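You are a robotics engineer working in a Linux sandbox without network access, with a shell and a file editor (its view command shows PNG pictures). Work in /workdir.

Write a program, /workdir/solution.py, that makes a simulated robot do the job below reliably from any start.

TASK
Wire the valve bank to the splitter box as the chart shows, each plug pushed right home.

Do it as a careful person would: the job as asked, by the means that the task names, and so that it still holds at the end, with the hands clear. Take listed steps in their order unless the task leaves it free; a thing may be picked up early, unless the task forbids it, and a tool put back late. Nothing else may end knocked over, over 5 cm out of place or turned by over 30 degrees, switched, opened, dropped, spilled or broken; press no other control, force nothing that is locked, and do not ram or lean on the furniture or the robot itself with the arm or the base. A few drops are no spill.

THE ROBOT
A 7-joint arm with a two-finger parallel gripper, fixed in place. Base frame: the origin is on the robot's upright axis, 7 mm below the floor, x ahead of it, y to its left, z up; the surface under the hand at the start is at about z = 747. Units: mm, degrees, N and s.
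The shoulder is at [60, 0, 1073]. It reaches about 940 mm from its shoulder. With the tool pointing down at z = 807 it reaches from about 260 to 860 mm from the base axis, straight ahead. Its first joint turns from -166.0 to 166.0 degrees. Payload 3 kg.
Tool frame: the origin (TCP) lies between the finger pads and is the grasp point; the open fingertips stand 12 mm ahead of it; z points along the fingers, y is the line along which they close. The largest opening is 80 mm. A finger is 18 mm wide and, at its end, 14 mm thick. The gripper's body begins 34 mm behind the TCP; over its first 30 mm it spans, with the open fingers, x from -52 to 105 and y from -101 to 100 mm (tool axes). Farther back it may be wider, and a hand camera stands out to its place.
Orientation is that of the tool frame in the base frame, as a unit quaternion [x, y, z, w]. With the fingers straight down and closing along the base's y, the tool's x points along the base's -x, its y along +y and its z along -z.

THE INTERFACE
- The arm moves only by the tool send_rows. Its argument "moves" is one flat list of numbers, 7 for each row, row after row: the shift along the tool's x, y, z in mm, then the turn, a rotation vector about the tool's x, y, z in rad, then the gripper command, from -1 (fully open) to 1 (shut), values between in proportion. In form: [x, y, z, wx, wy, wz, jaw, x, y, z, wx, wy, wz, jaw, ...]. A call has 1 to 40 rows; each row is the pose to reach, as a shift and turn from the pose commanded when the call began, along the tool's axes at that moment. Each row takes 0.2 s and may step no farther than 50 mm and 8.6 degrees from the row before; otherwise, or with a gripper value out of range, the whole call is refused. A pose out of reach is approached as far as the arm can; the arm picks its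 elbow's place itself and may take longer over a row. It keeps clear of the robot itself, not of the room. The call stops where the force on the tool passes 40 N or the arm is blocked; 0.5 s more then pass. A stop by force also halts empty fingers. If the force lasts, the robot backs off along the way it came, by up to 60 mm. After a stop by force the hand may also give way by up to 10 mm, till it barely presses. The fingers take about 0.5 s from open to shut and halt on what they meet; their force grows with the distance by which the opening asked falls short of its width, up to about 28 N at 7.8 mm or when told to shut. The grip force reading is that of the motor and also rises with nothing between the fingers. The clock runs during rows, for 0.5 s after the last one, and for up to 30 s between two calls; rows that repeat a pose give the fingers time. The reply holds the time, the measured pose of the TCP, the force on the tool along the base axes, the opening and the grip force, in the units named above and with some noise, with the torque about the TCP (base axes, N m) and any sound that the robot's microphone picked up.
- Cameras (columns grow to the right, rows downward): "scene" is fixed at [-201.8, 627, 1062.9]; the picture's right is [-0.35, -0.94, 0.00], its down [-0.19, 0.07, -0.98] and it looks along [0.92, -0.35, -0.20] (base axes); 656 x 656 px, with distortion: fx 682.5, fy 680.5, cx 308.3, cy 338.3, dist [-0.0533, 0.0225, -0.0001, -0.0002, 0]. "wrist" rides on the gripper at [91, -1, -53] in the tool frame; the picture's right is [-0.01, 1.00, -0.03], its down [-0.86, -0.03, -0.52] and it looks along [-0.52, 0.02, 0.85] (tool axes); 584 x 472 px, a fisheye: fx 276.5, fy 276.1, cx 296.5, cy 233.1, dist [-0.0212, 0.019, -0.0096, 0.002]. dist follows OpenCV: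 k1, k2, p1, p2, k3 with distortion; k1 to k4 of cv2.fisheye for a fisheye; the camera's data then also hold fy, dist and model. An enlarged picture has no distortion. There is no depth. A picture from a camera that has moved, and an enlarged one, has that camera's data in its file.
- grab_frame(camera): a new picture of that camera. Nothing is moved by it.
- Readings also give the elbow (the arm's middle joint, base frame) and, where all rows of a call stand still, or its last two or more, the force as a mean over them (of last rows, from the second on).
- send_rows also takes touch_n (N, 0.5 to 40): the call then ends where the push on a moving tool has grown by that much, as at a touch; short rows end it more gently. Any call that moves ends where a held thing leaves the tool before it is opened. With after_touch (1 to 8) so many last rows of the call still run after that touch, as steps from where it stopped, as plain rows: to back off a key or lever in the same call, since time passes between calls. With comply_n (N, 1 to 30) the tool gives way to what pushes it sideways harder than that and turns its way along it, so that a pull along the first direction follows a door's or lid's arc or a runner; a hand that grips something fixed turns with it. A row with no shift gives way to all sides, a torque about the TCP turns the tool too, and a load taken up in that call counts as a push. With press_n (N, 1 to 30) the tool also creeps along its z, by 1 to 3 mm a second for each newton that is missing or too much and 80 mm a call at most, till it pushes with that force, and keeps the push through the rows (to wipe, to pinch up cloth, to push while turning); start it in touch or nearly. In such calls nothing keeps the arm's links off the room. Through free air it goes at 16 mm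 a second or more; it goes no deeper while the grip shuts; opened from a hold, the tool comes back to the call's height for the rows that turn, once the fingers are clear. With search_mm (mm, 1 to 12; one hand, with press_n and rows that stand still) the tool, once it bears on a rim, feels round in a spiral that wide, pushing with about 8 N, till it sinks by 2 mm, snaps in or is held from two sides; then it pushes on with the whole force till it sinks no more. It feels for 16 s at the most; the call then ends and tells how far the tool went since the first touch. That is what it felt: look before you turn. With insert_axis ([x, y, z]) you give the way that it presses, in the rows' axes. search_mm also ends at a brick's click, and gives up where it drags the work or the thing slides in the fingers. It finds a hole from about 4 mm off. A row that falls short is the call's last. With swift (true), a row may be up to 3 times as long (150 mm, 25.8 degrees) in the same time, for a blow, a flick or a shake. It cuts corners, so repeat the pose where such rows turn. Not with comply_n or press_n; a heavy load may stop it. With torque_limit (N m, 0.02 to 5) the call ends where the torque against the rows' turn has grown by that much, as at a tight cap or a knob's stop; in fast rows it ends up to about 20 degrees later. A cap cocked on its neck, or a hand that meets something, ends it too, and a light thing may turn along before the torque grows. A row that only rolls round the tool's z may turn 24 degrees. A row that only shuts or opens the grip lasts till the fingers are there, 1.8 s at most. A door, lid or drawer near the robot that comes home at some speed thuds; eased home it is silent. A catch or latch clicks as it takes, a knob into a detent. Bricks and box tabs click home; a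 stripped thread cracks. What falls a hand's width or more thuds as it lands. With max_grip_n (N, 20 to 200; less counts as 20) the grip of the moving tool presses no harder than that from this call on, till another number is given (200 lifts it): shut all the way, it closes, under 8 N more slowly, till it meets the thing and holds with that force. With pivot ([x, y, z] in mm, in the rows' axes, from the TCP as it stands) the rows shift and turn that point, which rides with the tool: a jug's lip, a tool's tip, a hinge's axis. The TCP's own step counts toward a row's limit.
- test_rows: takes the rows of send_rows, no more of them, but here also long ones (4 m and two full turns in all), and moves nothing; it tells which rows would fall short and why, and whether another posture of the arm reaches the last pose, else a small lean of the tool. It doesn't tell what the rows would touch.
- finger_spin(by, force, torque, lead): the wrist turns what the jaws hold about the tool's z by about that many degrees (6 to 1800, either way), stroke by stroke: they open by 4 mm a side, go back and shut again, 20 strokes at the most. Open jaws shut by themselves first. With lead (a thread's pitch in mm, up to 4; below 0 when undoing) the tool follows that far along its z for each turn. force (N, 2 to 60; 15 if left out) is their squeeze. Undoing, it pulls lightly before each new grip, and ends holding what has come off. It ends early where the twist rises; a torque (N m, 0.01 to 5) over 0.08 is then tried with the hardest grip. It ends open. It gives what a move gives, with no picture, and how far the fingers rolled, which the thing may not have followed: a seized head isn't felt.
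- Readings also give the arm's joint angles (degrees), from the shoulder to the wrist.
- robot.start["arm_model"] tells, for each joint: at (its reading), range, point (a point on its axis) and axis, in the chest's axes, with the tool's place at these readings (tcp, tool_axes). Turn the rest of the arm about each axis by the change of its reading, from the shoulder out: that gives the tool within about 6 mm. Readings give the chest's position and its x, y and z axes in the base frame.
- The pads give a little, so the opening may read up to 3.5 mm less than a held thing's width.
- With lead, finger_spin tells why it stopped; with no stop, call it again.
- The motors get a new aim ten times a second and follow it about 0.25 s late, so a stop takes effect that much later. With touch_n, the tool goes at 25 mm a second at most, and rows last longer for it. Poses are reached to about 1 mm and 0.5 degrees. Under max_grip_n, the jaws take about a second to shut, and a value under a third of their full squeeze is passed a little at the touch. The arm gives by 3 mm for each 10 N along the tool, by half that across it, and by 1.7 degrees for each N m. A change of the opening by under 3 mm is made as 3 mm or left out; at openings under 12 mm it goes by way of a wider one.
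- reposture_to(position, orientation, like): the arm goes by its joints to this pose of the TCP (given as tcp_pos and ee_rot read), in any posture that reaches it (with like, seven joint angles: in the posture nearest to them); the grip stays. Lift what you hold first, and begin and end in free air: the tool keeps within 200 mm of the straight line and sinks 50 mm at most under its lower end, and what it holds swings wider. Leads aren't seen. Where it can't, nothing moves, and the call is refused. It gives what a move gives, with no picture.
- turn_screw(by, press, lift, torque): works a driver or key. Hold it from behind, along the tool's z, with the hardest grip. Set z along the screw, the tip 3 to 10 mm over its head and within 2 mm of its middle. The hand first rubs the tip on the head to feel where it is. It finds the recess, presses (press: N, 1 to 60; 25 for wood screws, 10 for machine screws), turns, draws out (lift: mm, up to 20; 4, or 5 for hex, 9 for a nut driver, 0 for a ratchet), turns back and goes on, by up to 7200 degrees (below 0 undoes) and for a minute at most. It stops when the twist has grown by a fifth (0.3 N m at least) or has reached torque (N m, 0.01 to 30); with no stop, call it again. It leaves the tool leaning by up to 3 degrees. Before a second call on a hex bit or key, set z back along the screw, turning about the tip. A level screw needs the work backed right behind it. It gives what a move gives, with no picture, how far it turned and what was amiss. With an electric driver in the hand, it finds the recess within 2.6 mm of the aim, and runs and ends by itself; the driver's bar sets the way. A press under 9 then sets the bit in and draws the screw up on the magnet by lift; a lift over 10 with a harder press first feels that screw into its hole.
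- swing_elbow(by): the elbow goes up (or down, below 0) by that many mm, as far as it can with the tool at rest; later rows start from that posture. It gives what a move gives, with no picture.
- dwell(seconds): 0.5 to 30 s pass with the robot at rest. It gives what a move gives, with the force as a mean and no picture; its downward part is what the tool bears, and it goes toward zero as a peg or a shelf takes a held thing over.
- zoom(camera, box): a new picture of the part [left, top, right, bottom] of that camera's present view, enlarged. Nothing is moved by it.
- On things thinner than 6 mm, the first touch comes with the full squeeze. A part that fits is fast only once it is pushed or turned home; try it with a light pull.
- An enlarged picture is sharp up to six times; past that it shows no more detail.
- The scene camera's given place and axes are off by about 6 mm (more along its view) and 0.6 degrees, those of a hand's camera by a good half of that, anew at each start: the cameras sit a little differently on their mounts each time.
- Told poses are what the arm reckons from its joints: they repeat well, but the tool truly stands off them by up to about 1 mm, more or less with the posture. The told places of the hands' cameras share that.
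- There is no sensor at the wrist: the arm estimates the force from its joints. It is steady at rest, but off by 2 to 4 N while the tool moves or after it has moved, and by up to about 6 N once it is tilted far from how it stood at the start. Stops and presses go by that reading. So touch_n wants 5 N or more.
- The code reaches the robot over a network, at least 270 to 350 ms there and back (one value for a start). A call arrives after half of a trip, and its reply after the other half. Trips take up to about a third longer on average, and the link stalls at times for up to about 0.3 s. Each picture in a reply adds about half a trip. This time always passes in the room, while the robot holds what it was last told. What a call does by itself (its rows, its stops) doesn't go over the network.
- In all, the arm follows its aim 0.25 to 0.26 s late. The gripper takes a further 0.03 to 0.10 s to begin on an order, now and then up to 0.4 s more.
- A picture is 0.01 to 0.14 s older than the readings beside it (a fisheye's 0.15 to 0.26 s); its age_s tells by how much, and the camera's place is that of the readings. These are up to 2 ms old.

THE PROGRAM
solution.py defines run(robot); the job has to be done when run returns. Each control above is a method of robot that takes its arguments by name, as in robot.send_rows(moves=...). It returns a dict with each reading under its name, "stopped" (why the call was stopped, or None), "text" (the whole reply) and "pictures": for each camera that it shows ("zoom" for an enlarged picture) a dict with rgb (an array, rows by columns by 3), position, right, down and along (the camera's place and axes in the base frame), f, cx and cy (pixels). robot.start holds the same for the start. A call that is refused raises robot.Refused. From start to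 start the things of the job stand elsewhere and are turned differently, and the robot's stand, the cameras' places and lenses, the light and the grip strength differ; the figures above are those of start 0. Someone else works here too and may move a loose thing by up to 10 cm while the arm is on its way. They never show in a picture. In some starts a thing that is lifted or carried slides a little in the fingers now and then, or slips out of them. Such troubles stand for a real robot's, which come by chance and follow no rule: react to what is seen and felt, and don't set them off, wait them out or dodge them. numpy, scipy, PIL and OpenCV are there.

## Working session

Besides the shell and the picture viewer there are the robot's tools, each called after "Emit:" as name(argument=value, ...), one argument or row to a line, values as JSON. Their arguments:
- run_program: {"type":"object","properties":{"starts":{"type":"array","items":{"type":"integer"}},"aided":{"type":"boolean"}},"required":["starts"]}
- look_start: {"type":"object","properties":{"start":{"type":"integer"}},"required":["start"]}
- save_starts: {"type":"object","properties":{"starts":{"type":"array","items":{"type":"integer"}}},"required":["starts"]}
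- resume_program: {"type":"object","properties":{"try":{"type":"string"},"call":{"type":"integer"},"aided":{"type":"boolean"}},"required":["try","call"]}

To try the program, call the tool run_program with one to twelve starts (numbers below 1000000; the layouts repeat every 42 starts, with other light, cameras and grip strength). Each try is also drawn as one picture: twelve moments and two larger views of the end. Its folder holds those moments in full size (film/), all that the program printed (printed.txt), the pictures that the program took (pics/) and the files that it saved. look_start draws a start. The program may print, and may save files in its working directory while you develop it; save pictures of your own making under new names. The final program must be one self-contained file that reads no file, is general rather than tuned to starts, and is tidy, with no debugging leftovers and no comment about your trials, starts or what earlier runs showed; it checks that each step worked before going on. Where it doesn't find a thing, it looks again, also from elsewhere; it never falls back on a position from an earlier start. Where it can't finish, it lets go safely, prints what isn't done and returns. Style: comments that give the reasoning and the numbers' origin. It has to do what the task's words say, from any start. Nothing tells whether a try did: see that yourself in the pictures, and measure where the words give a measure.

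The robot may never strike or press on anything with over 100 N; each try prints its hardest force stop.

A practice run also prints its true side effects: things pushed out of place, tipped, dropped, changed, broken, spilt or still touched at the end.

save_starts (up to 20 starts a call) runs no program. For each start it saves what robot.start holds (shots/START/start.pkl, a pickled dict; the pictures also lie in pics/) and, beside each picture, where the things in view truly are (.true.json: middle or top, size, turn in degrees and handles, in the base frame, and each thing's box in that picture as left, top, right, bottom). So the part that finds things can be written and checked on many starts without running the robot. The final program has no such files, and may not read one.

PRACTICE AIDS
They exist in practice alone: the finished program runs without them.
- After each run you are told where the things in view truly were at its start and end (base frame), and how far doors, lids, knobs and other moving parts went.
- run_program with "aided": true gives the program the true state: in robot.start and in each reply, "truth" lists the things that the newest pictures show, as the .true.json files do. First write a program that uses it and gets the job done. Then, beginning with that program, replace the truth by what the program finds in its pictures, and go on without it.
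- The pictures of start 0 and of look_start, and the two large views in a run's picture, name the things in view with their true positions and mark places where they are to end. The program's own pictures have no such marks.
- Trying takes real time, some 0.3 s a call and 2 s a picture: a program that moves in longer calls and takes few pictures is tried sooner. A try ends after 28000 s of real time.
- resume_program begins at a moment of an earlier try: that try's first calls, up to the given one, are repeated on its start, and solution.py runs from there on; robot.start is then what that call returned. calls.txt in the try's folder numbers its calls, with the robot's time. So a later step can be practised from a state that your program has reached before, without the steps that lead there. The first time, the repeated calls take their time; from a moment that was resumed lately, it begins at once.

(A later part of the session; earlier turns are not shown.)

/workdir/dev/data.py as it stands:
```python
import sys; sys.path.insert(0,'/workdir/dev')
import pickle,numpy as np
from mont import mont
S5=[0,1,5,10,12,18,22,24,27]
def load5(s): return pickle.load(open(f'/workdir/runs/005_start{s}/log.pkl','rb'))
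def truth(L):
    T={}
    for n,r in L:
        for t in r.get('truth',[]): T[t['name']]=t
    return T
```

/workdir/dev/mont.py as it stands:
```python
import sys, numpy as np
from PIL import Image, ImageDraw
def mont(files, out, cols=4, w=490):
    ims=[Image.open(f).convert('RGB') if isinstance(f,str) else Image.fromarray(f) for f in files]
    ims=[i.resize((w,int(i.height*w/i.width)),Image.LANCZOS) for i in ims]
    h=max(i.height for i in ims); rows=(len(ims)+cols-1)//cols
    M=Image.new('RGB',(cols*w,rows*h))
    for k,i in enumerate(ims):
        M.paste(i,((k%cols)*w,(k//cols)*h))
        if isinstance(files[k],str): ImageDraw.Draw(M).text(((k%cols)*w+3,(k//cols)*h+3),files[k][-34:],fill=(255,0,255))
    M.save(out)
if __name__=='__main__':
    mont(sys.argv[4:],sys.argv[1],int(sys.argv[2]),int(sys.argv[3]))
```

View /tmp/m.png

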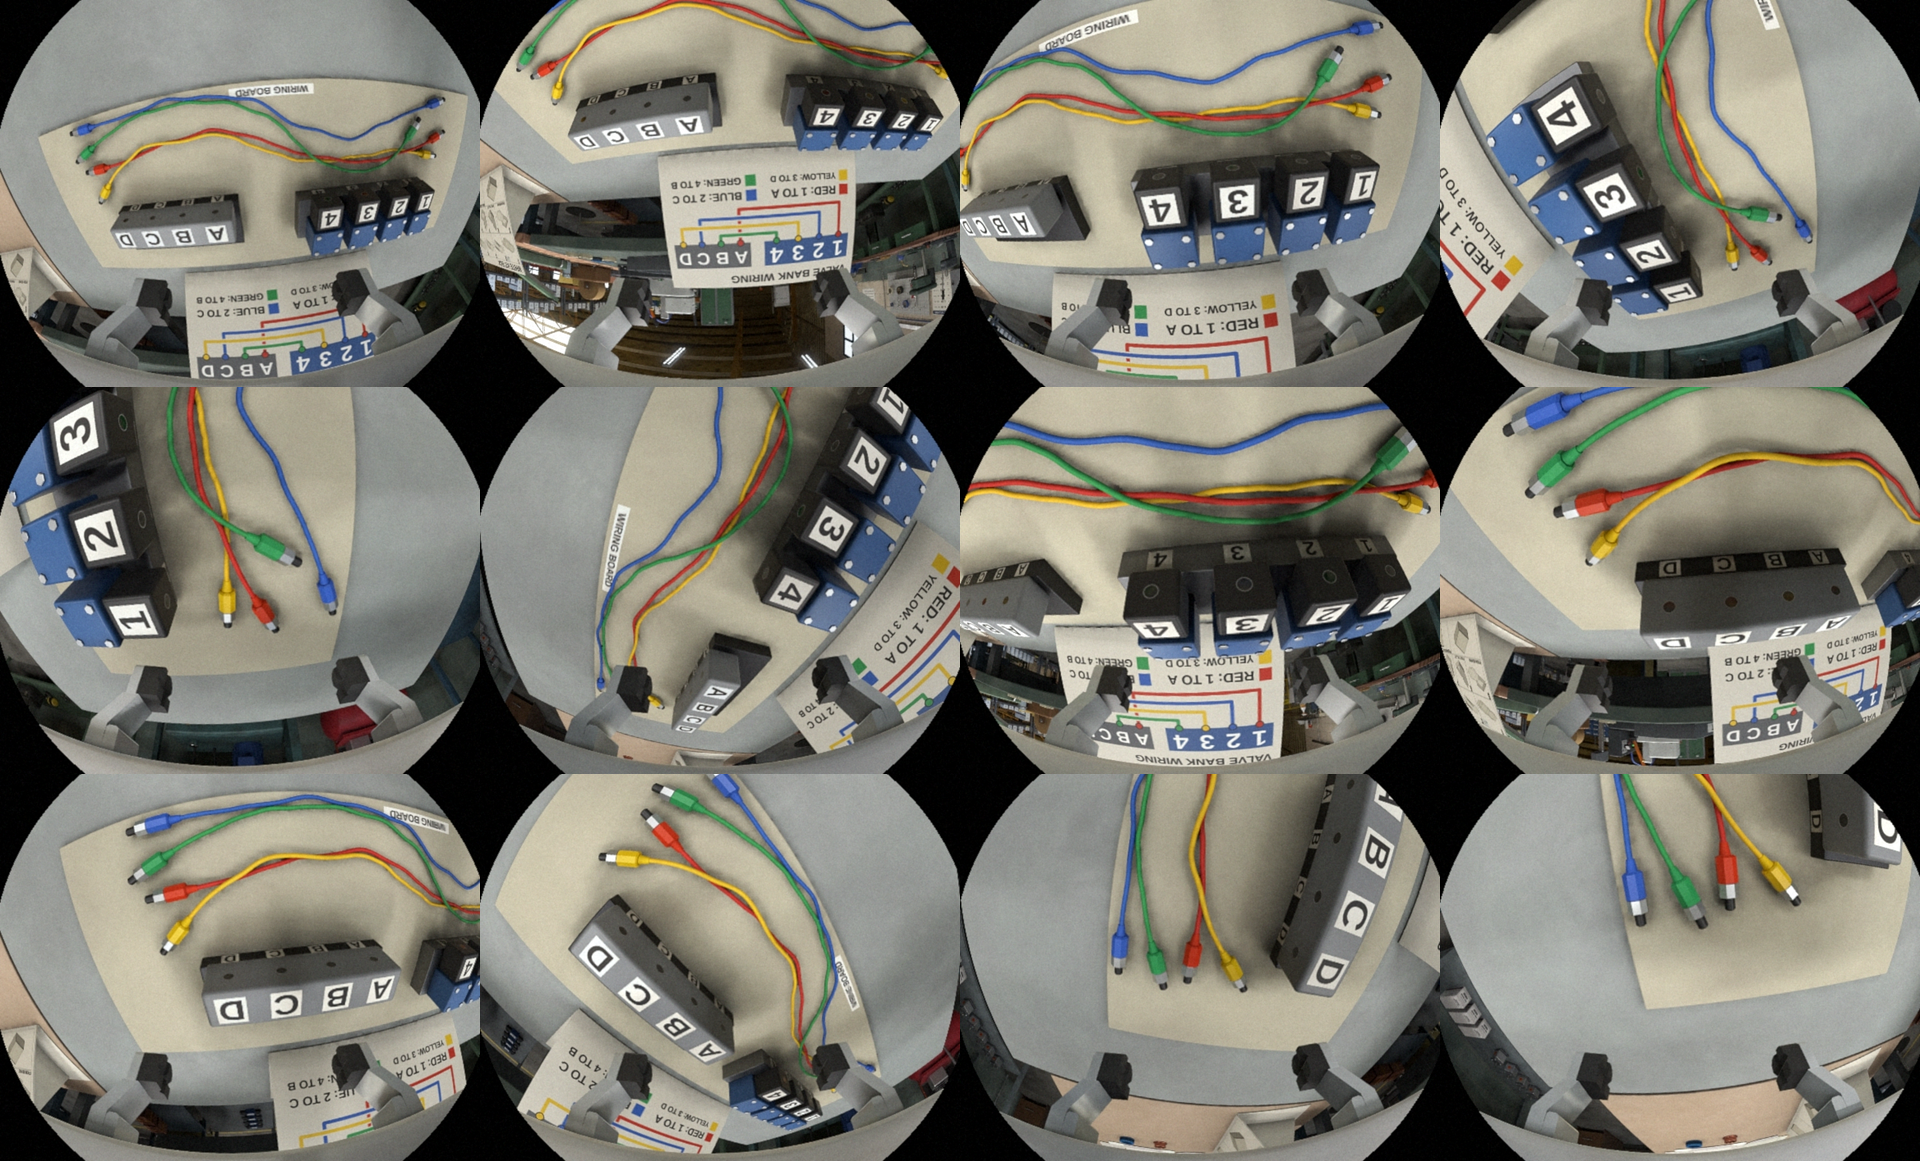

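```bash
cd /workdir/dev; python3 -c "
from data import *
L=pickle.load(open('/workdir/runs/006_start27/log.pkl','rb'))
D={n:list(r['pictures'].values())[0]['rgb'] for n,r in L}
mont([D[k] for k in ['pre','abovez','liftz','frontz','front','inz','outz','topz']],'/tmp/m.png',4,480)
"; python3 layouts.py; cat /workdir/runs/009_start27/calls.txt | head -20; ls /workdir/runs/009_start27/ /workdir/runs/009_start27/*/
```

```text
1 4.1 s send_rows
2 6.1 s send_rows
3 8.3 s send_rows
4 9.4 s send_rows
5 10.8 s send_rows
6 13.0 s send_rows
7 14.8 s send_rows
8 16.3 s send_rows
9 17.3 s send_rows
10 18.8 s send_rows
11 20.1 s send_rows
12 22.1 s send_rows
13 27.1 s send_rows
14 28.4 s send_rows
15 29.8 s send_rows
16 33.4 s send_rows
17 35.4 s send_rows
18 38.6 s send_rows
19 39.6 s send_rows
20 41.1 s send_rows
/workdir/runs/009_start27/:
calls.txt
film
film.png
log.pkl
pics
printed.txt
solution.py

/workdir/runs/009_start27/film/:
00_0s.png
01_6s.png
02_19s.png
03_27s.png
04_39s.png
05_47s.png
06_58s.png
07_63s.png
08_77s.png
09_83s.png
10_96s.png
11_96s.png

/workdir/runs/009_start27/pics/:
000_scene.json
000_scene.png
000_wrist.json
000_wrist.png
056_zoom.json
056_zoom.png
059_zoom.json
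059_zoom.png
```

View /tmp/m.png

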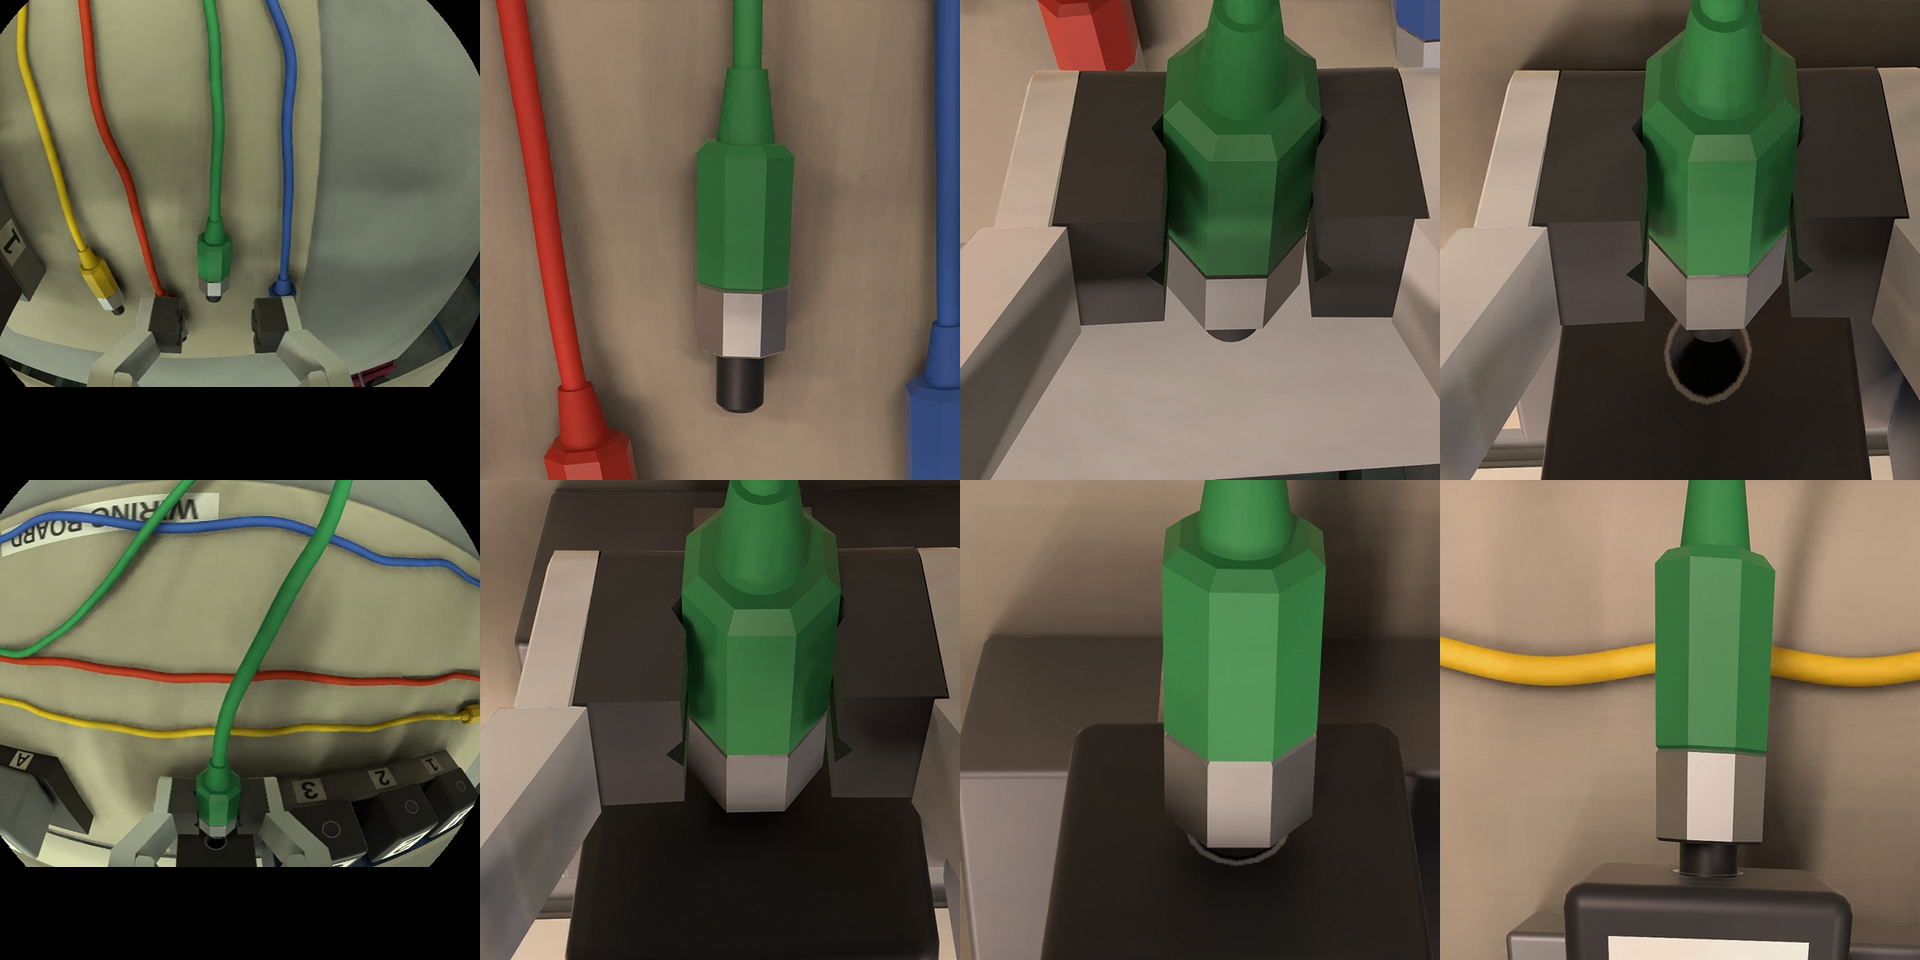

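View /tmp/m1.png

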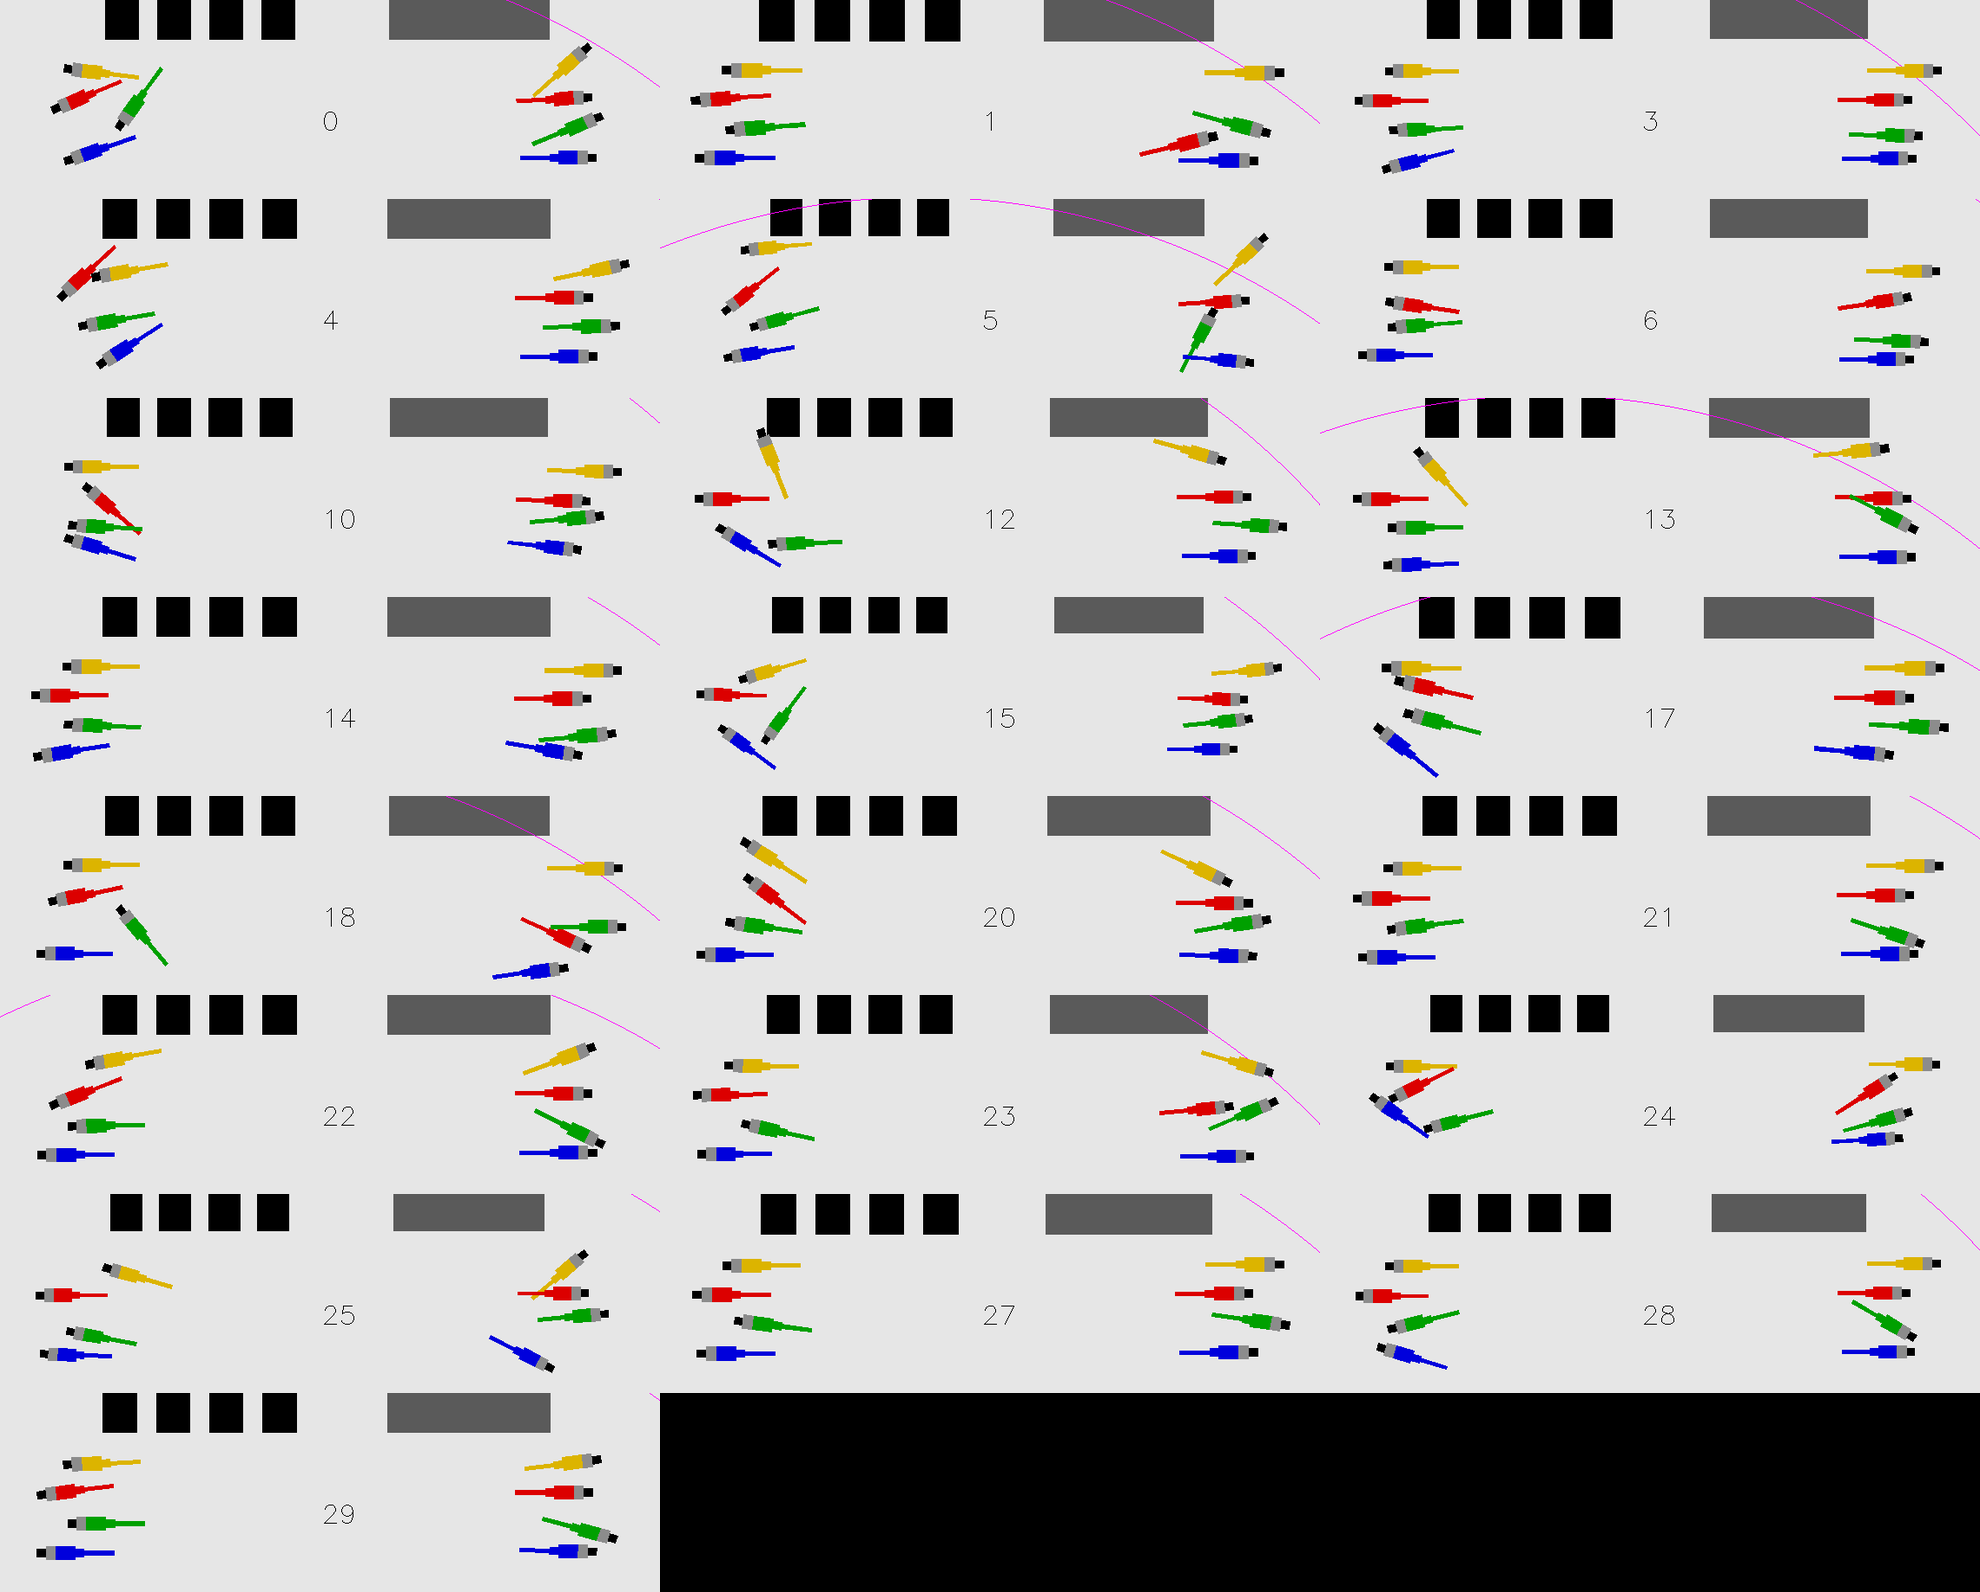

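```bash
cd /workdir; cut -c1-230 runs/007_start27/printed.txt | head -50; echo; cut -c1-260 runs/008_start27/printed.txt | head -50
```

```text
[151.7, 590.1, 797.7] [0.5, 2.0, -0.3] 14.5 ['mean force: [0.44, 1.93, -0.32]']
[151.5, 591.5, 797.7] [0.4, 1.9, -0.3] 14.5 ['mean force: [0.49, 1.93, -0.33]']
[151.5, 591.5, 797.8] [0.6, 1.8, -0.3] 14.5 ['mean force: [0.52, 1.89, -0.33]']
[151.3, 592.3, 797.6] [1.2, 0.2, -0.8] 14.5 ['mean force: [1.13, 0.35, -0.66]']
[151.5, 593.2, 797.3] [-0.5, -1.0, -0.4] 14.5 ['mean force: [-0.48, -1.07, -0.42]']
[151.5, 593.9, 797.0] [0.0, -3.2, 0.2] 14.5 ['mean force: [0.07, -3.28, 0.3]']
[151.6, 594.2, 797.1] [-0.1, -4.0, -0.9] 14.5 ['mean force: [-0.14, -3.96, -0.9]']
[151.6, 595.4, 797.5] [-0.8, -3.3, 1.2] 14.5 ['mean force: [-0.87, -3.46, 1.33]']
[151.6, 595.7, 797.5] [-0.2, -4.2, 1.5] 14.5 ['mean force: [-0.16, -4.3, 1.54]']
[151.6, 596.5, 797.3] [-0.8, -6.2, 2.4] 14.5 ['mean force: [-0.84, -6.22, 2.43]']
[151.5, 596.9, 797.3] [0.7, -8.1, 2.9] 14.5 ['mean force: [0.41, -8.11, 2.69]']
[151.5, 597.3, 797.2] [-0.2, -10.5, 3.5] 14.5 ['mean force: [-0.12, -10.65, 3.49]']
[151.5, 597.5, 797.2] [-0.3, -12.2, 3.9] 14.5 ['mean force: [-0.34, -12.2, 3.92]']
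[151.7, 598.2, 797.3] [-1.3, -14.2, 4.1] 14.5 ['mean force: [-1.29, -14.37, 4.19]']
[151.6, 598.6, 797.3] [0.0, -16.0, 4.4] 14.5 ['mean force: [0.03, -16.08, 4.55]']
[151.6, 600.6, 797.4] [-0.7, -14.2, 3.6] 14.5 ['mean force: [-0.64, -14.6, 3.75]']
[151.8, 601.3, 797.4] [0.3, -14.1, 3.6] 14.5 ['mean force: [0.18, -14.43, 3.65]', 'heard: snap']
[([151.0, 606.0, 791.0], -1.0, 90), ([520.0, 509.0, 747.0], -100.0, 90)]
dict_keys(['stopped', 'text', 'time_s', 'tcp_pos', 'ee_rot', 'ft_force', 'mean force', 'moment', 'gripper_width', 'gripper_force', 'joint angles', 'elbow', "joints allow a turn about the tool's z of", 'chest position', 'chest axes
[([151.0, 606.0, 791.0], -1.0, 90), ([520.0, 509.0, 747.0], -100.0, 90)]
[151.8, 601.4, 797.3] [0.8, -9.8, 2.2] 14.5 ['mean force: [0.75, -9.76, 2.13]']
[151.8, 601.5, 797.3] [0.2, -5.8, 0.8] 14.5 ['mean force: [0.3, -5.76, 0.84]']
[151.8, 601.5, 797.3] [0.3, -5.7, 0.7] 14.5 ['mean force: [0.32, -5.73, 0.8]']
[151.8, 601.6, 797.3] [-0.2, -0.9, -2.3] 14.5 ['mean force: [-0.17, -0.95, -2.32]']
[151.8, 601.6, 797.2] [0.4, 1.9, -1.2] 14.5 ['mean force: [0.46, 1.5, -1.33]']
[151.8, 601.5, 797.3] [0.1, 7.2, -4.3] 14.5 ['mean force: [0.13, 7.18, -4.4]']
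[151.8, 601.5, 797.2] [1.0, 10.0, -5.3] 14.5 ['mean force: [1.06, 10.04, -5.29]']
[151.8, 601.4, 797.2] [0.7, 14.2, -6.5] 14.5 ['mean force: [0.64, 14.23, -6.52]']
[151.8, 601.3, 797.2] [1.5, 17.1, -7.3] 14.5 ['mean force: [1.58, 17.2, -7.45]']
[151.5, 600.4, 797.2] [0.9, 17.8, -7.2] 14.5 ['mean force: [1.04, 18.22, -7.35]']
[151.4, 600.3, 797.3] [1.0, 17.5, -7.1] 14.5 ['mean force: [0.9, 17.6, -7.15]']
[151.3, 598.8, 797.3] [1.0, 17.9, -6.9] 14.5 ['mean force: [1.02, 17.94, -6.92]']
[151.6, 594.0, 797.7] [0.1, 5.7, -2.8] 14.5 ['mean force: [0.16, 6.53, -2.73]', 'heard: pop']
[151.5, 591.8, 797.5] [0.0, 2.4, -0.7] 14.5 ['mean force: [-0.11, 2.62, -0.75]']
[151.4, 591.8, 797.4] [0.1, 2.4, -0.8] 14.5 ['mean force: [0.03, 2.39, -0.77]']
[151.6, 590.5, 797.6] [-0.2, 2.1, -1.3] 14.5 ['mean force: [-0.1, 2.08, -1.21]']
[([151.0, 596.0, 791.0], -1.0, 90), ([520.0, 509.0, 747.0], -100.0, 90)]

21.9 [151.7, 590.1, 797.6] [0.4, 2.0, -0.3] 14.5 []
25.5 [151.6, 599.5, 797.6] [-1.0, -15.5, 4.7] 14.5 []
26.7 [151.5, 600.5, 797.6] [-0.2, -14.9, 4.5] 14.5 []
28.0 [151.5, 602.2, 797.5] [-1.2, -14.8, 4.3] 14.5 ['heard: snap']
29.2 [151.5, 602.6, 797.5] [-1.4, -18.2, 5.8] 14.5 []
([151.0, 608.0, 791.0], -1.0, 90)
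33.3 [150.9, 588.6, 797.4] [1.0, 1.5, -0.4] 14.5 ['heard: pop']
([151.0, 594.0, 791.0], -1.0, 90)
36.5 [151.6, 594.3, 797.2] [0.3, 1.6, 0.2] 14.5 ["stopped in row 9: the force on the tool changed by as much as was asked; the commanded pose now lies on the row's line, as far along as the tool got"]
39.3 [151.7, 602.9, 797.4] [-2.4, -29.8, 9.4] 14.5 ['heard: snap']
([151.0, 608.0, 791.0], -1.0, 90)
41.0 [151.7, 603.1, 797.4] [-2.2, -29.3, 9.3] 14.5 []
42.2 [151.7, 603.2, 797.3] [-0.3, -24.2, 7.8] 14.5 []
43.5 [151.7, 603.3, 797.3] [-0.7, -19.9, 6.5] 14.5 []
47.1 [151.5, 601.6, 796.9] [2.3, 15.8, -7.0] 14.5 []
([151.0, 607.0, 790.0], -1.0, 91)
48.8 [151.7, 601.4, 796.8] [-0.9, 14.2, -3.2] 14.5 []
50.9 [151.8, 601.4, 796.8] [-1.4, -0.2, 2.3] 14.5 ["stopped in row 6: the force on the tool changed by as much as was asked; the commanded pose now lies on the row's line, as far along as the tool got"]
59.1 [150.7, 602.7, 798.0] [0.1, 0.0, 1.3] 14.5 ['the tool went since the first touch: [-1.2, 1.2, 0.9]', 'stopped in row 10: it sank and bears again, or is held from two sides; the commanded pose is now the measured one']
([150.0, 607.0, 791.0], -3.0, 89)
60.8 [150.7, 602.7, 798.0] [0.9, 1.1, 0.4] 14.5 []
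```

```bash
cd /workdir; grep -rn "test_rows" runs/*/solution.py | head -3; cut -c1-400 runs/002_start1/printed.txt | head -20; python3 -c "
import pickle; s=pickle.load(open('shots/0/start.pkl','rb')); print(s['arm_model']); print(s.keys())"
```

```text
{'at': [56.81, -11.53, 0.28, 131.84, 0.07, 59.68, 57.07], 'range': [[-164.0, 164.0], [-99.0, 99.0], [-164.0, 164.0], [6.0, 174.0], [-164.0, 164.0], [-33.0, 179.0], [-209.0, 119.0]], 'point': [[60.0, 0.0, 0.0], [60.0, 0.0, 0.0], [25.4, -52.9, 309.6], [69.3, 15.0, 326.1], [272.2, 328.2, 203.6], [272.2, 328.2, 203.6], [320.1, 402.0, 96.6]], 'axis': [[0.0, 0.0, 1.0], [-0.8369, 0.5474, 0.0], [-0.1094, -0.1673, 0.9798], [-0.8394, 0.5435, -0.001], [0.4696, 0.7245, -0.5046], [-0.8391, 0.544, 0.0001], [0.0, 0.0003, -1.0]], 'slides': [False, False, False, False, False, False, False], 'tcp': [320.1, 402.1, -3.4], 'tool_axes': [[-1.0, 0.0005, 0.0], [0.0005, 1.0, 0.0003], [0.0, 0.0003, -1.0]]}
dict_keys(['stopped', 'text', 'time_s', 'tcp_pos', 'ee_rot', 'ft_force', 'moment', 'gripper_width', 'gripper_force', 'joint angles', 'elbow', 'chest position', 'chest axes', 'pictures', 'arm_model'])cut: runs/002_start1/printed.txt: No such file or directory
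```

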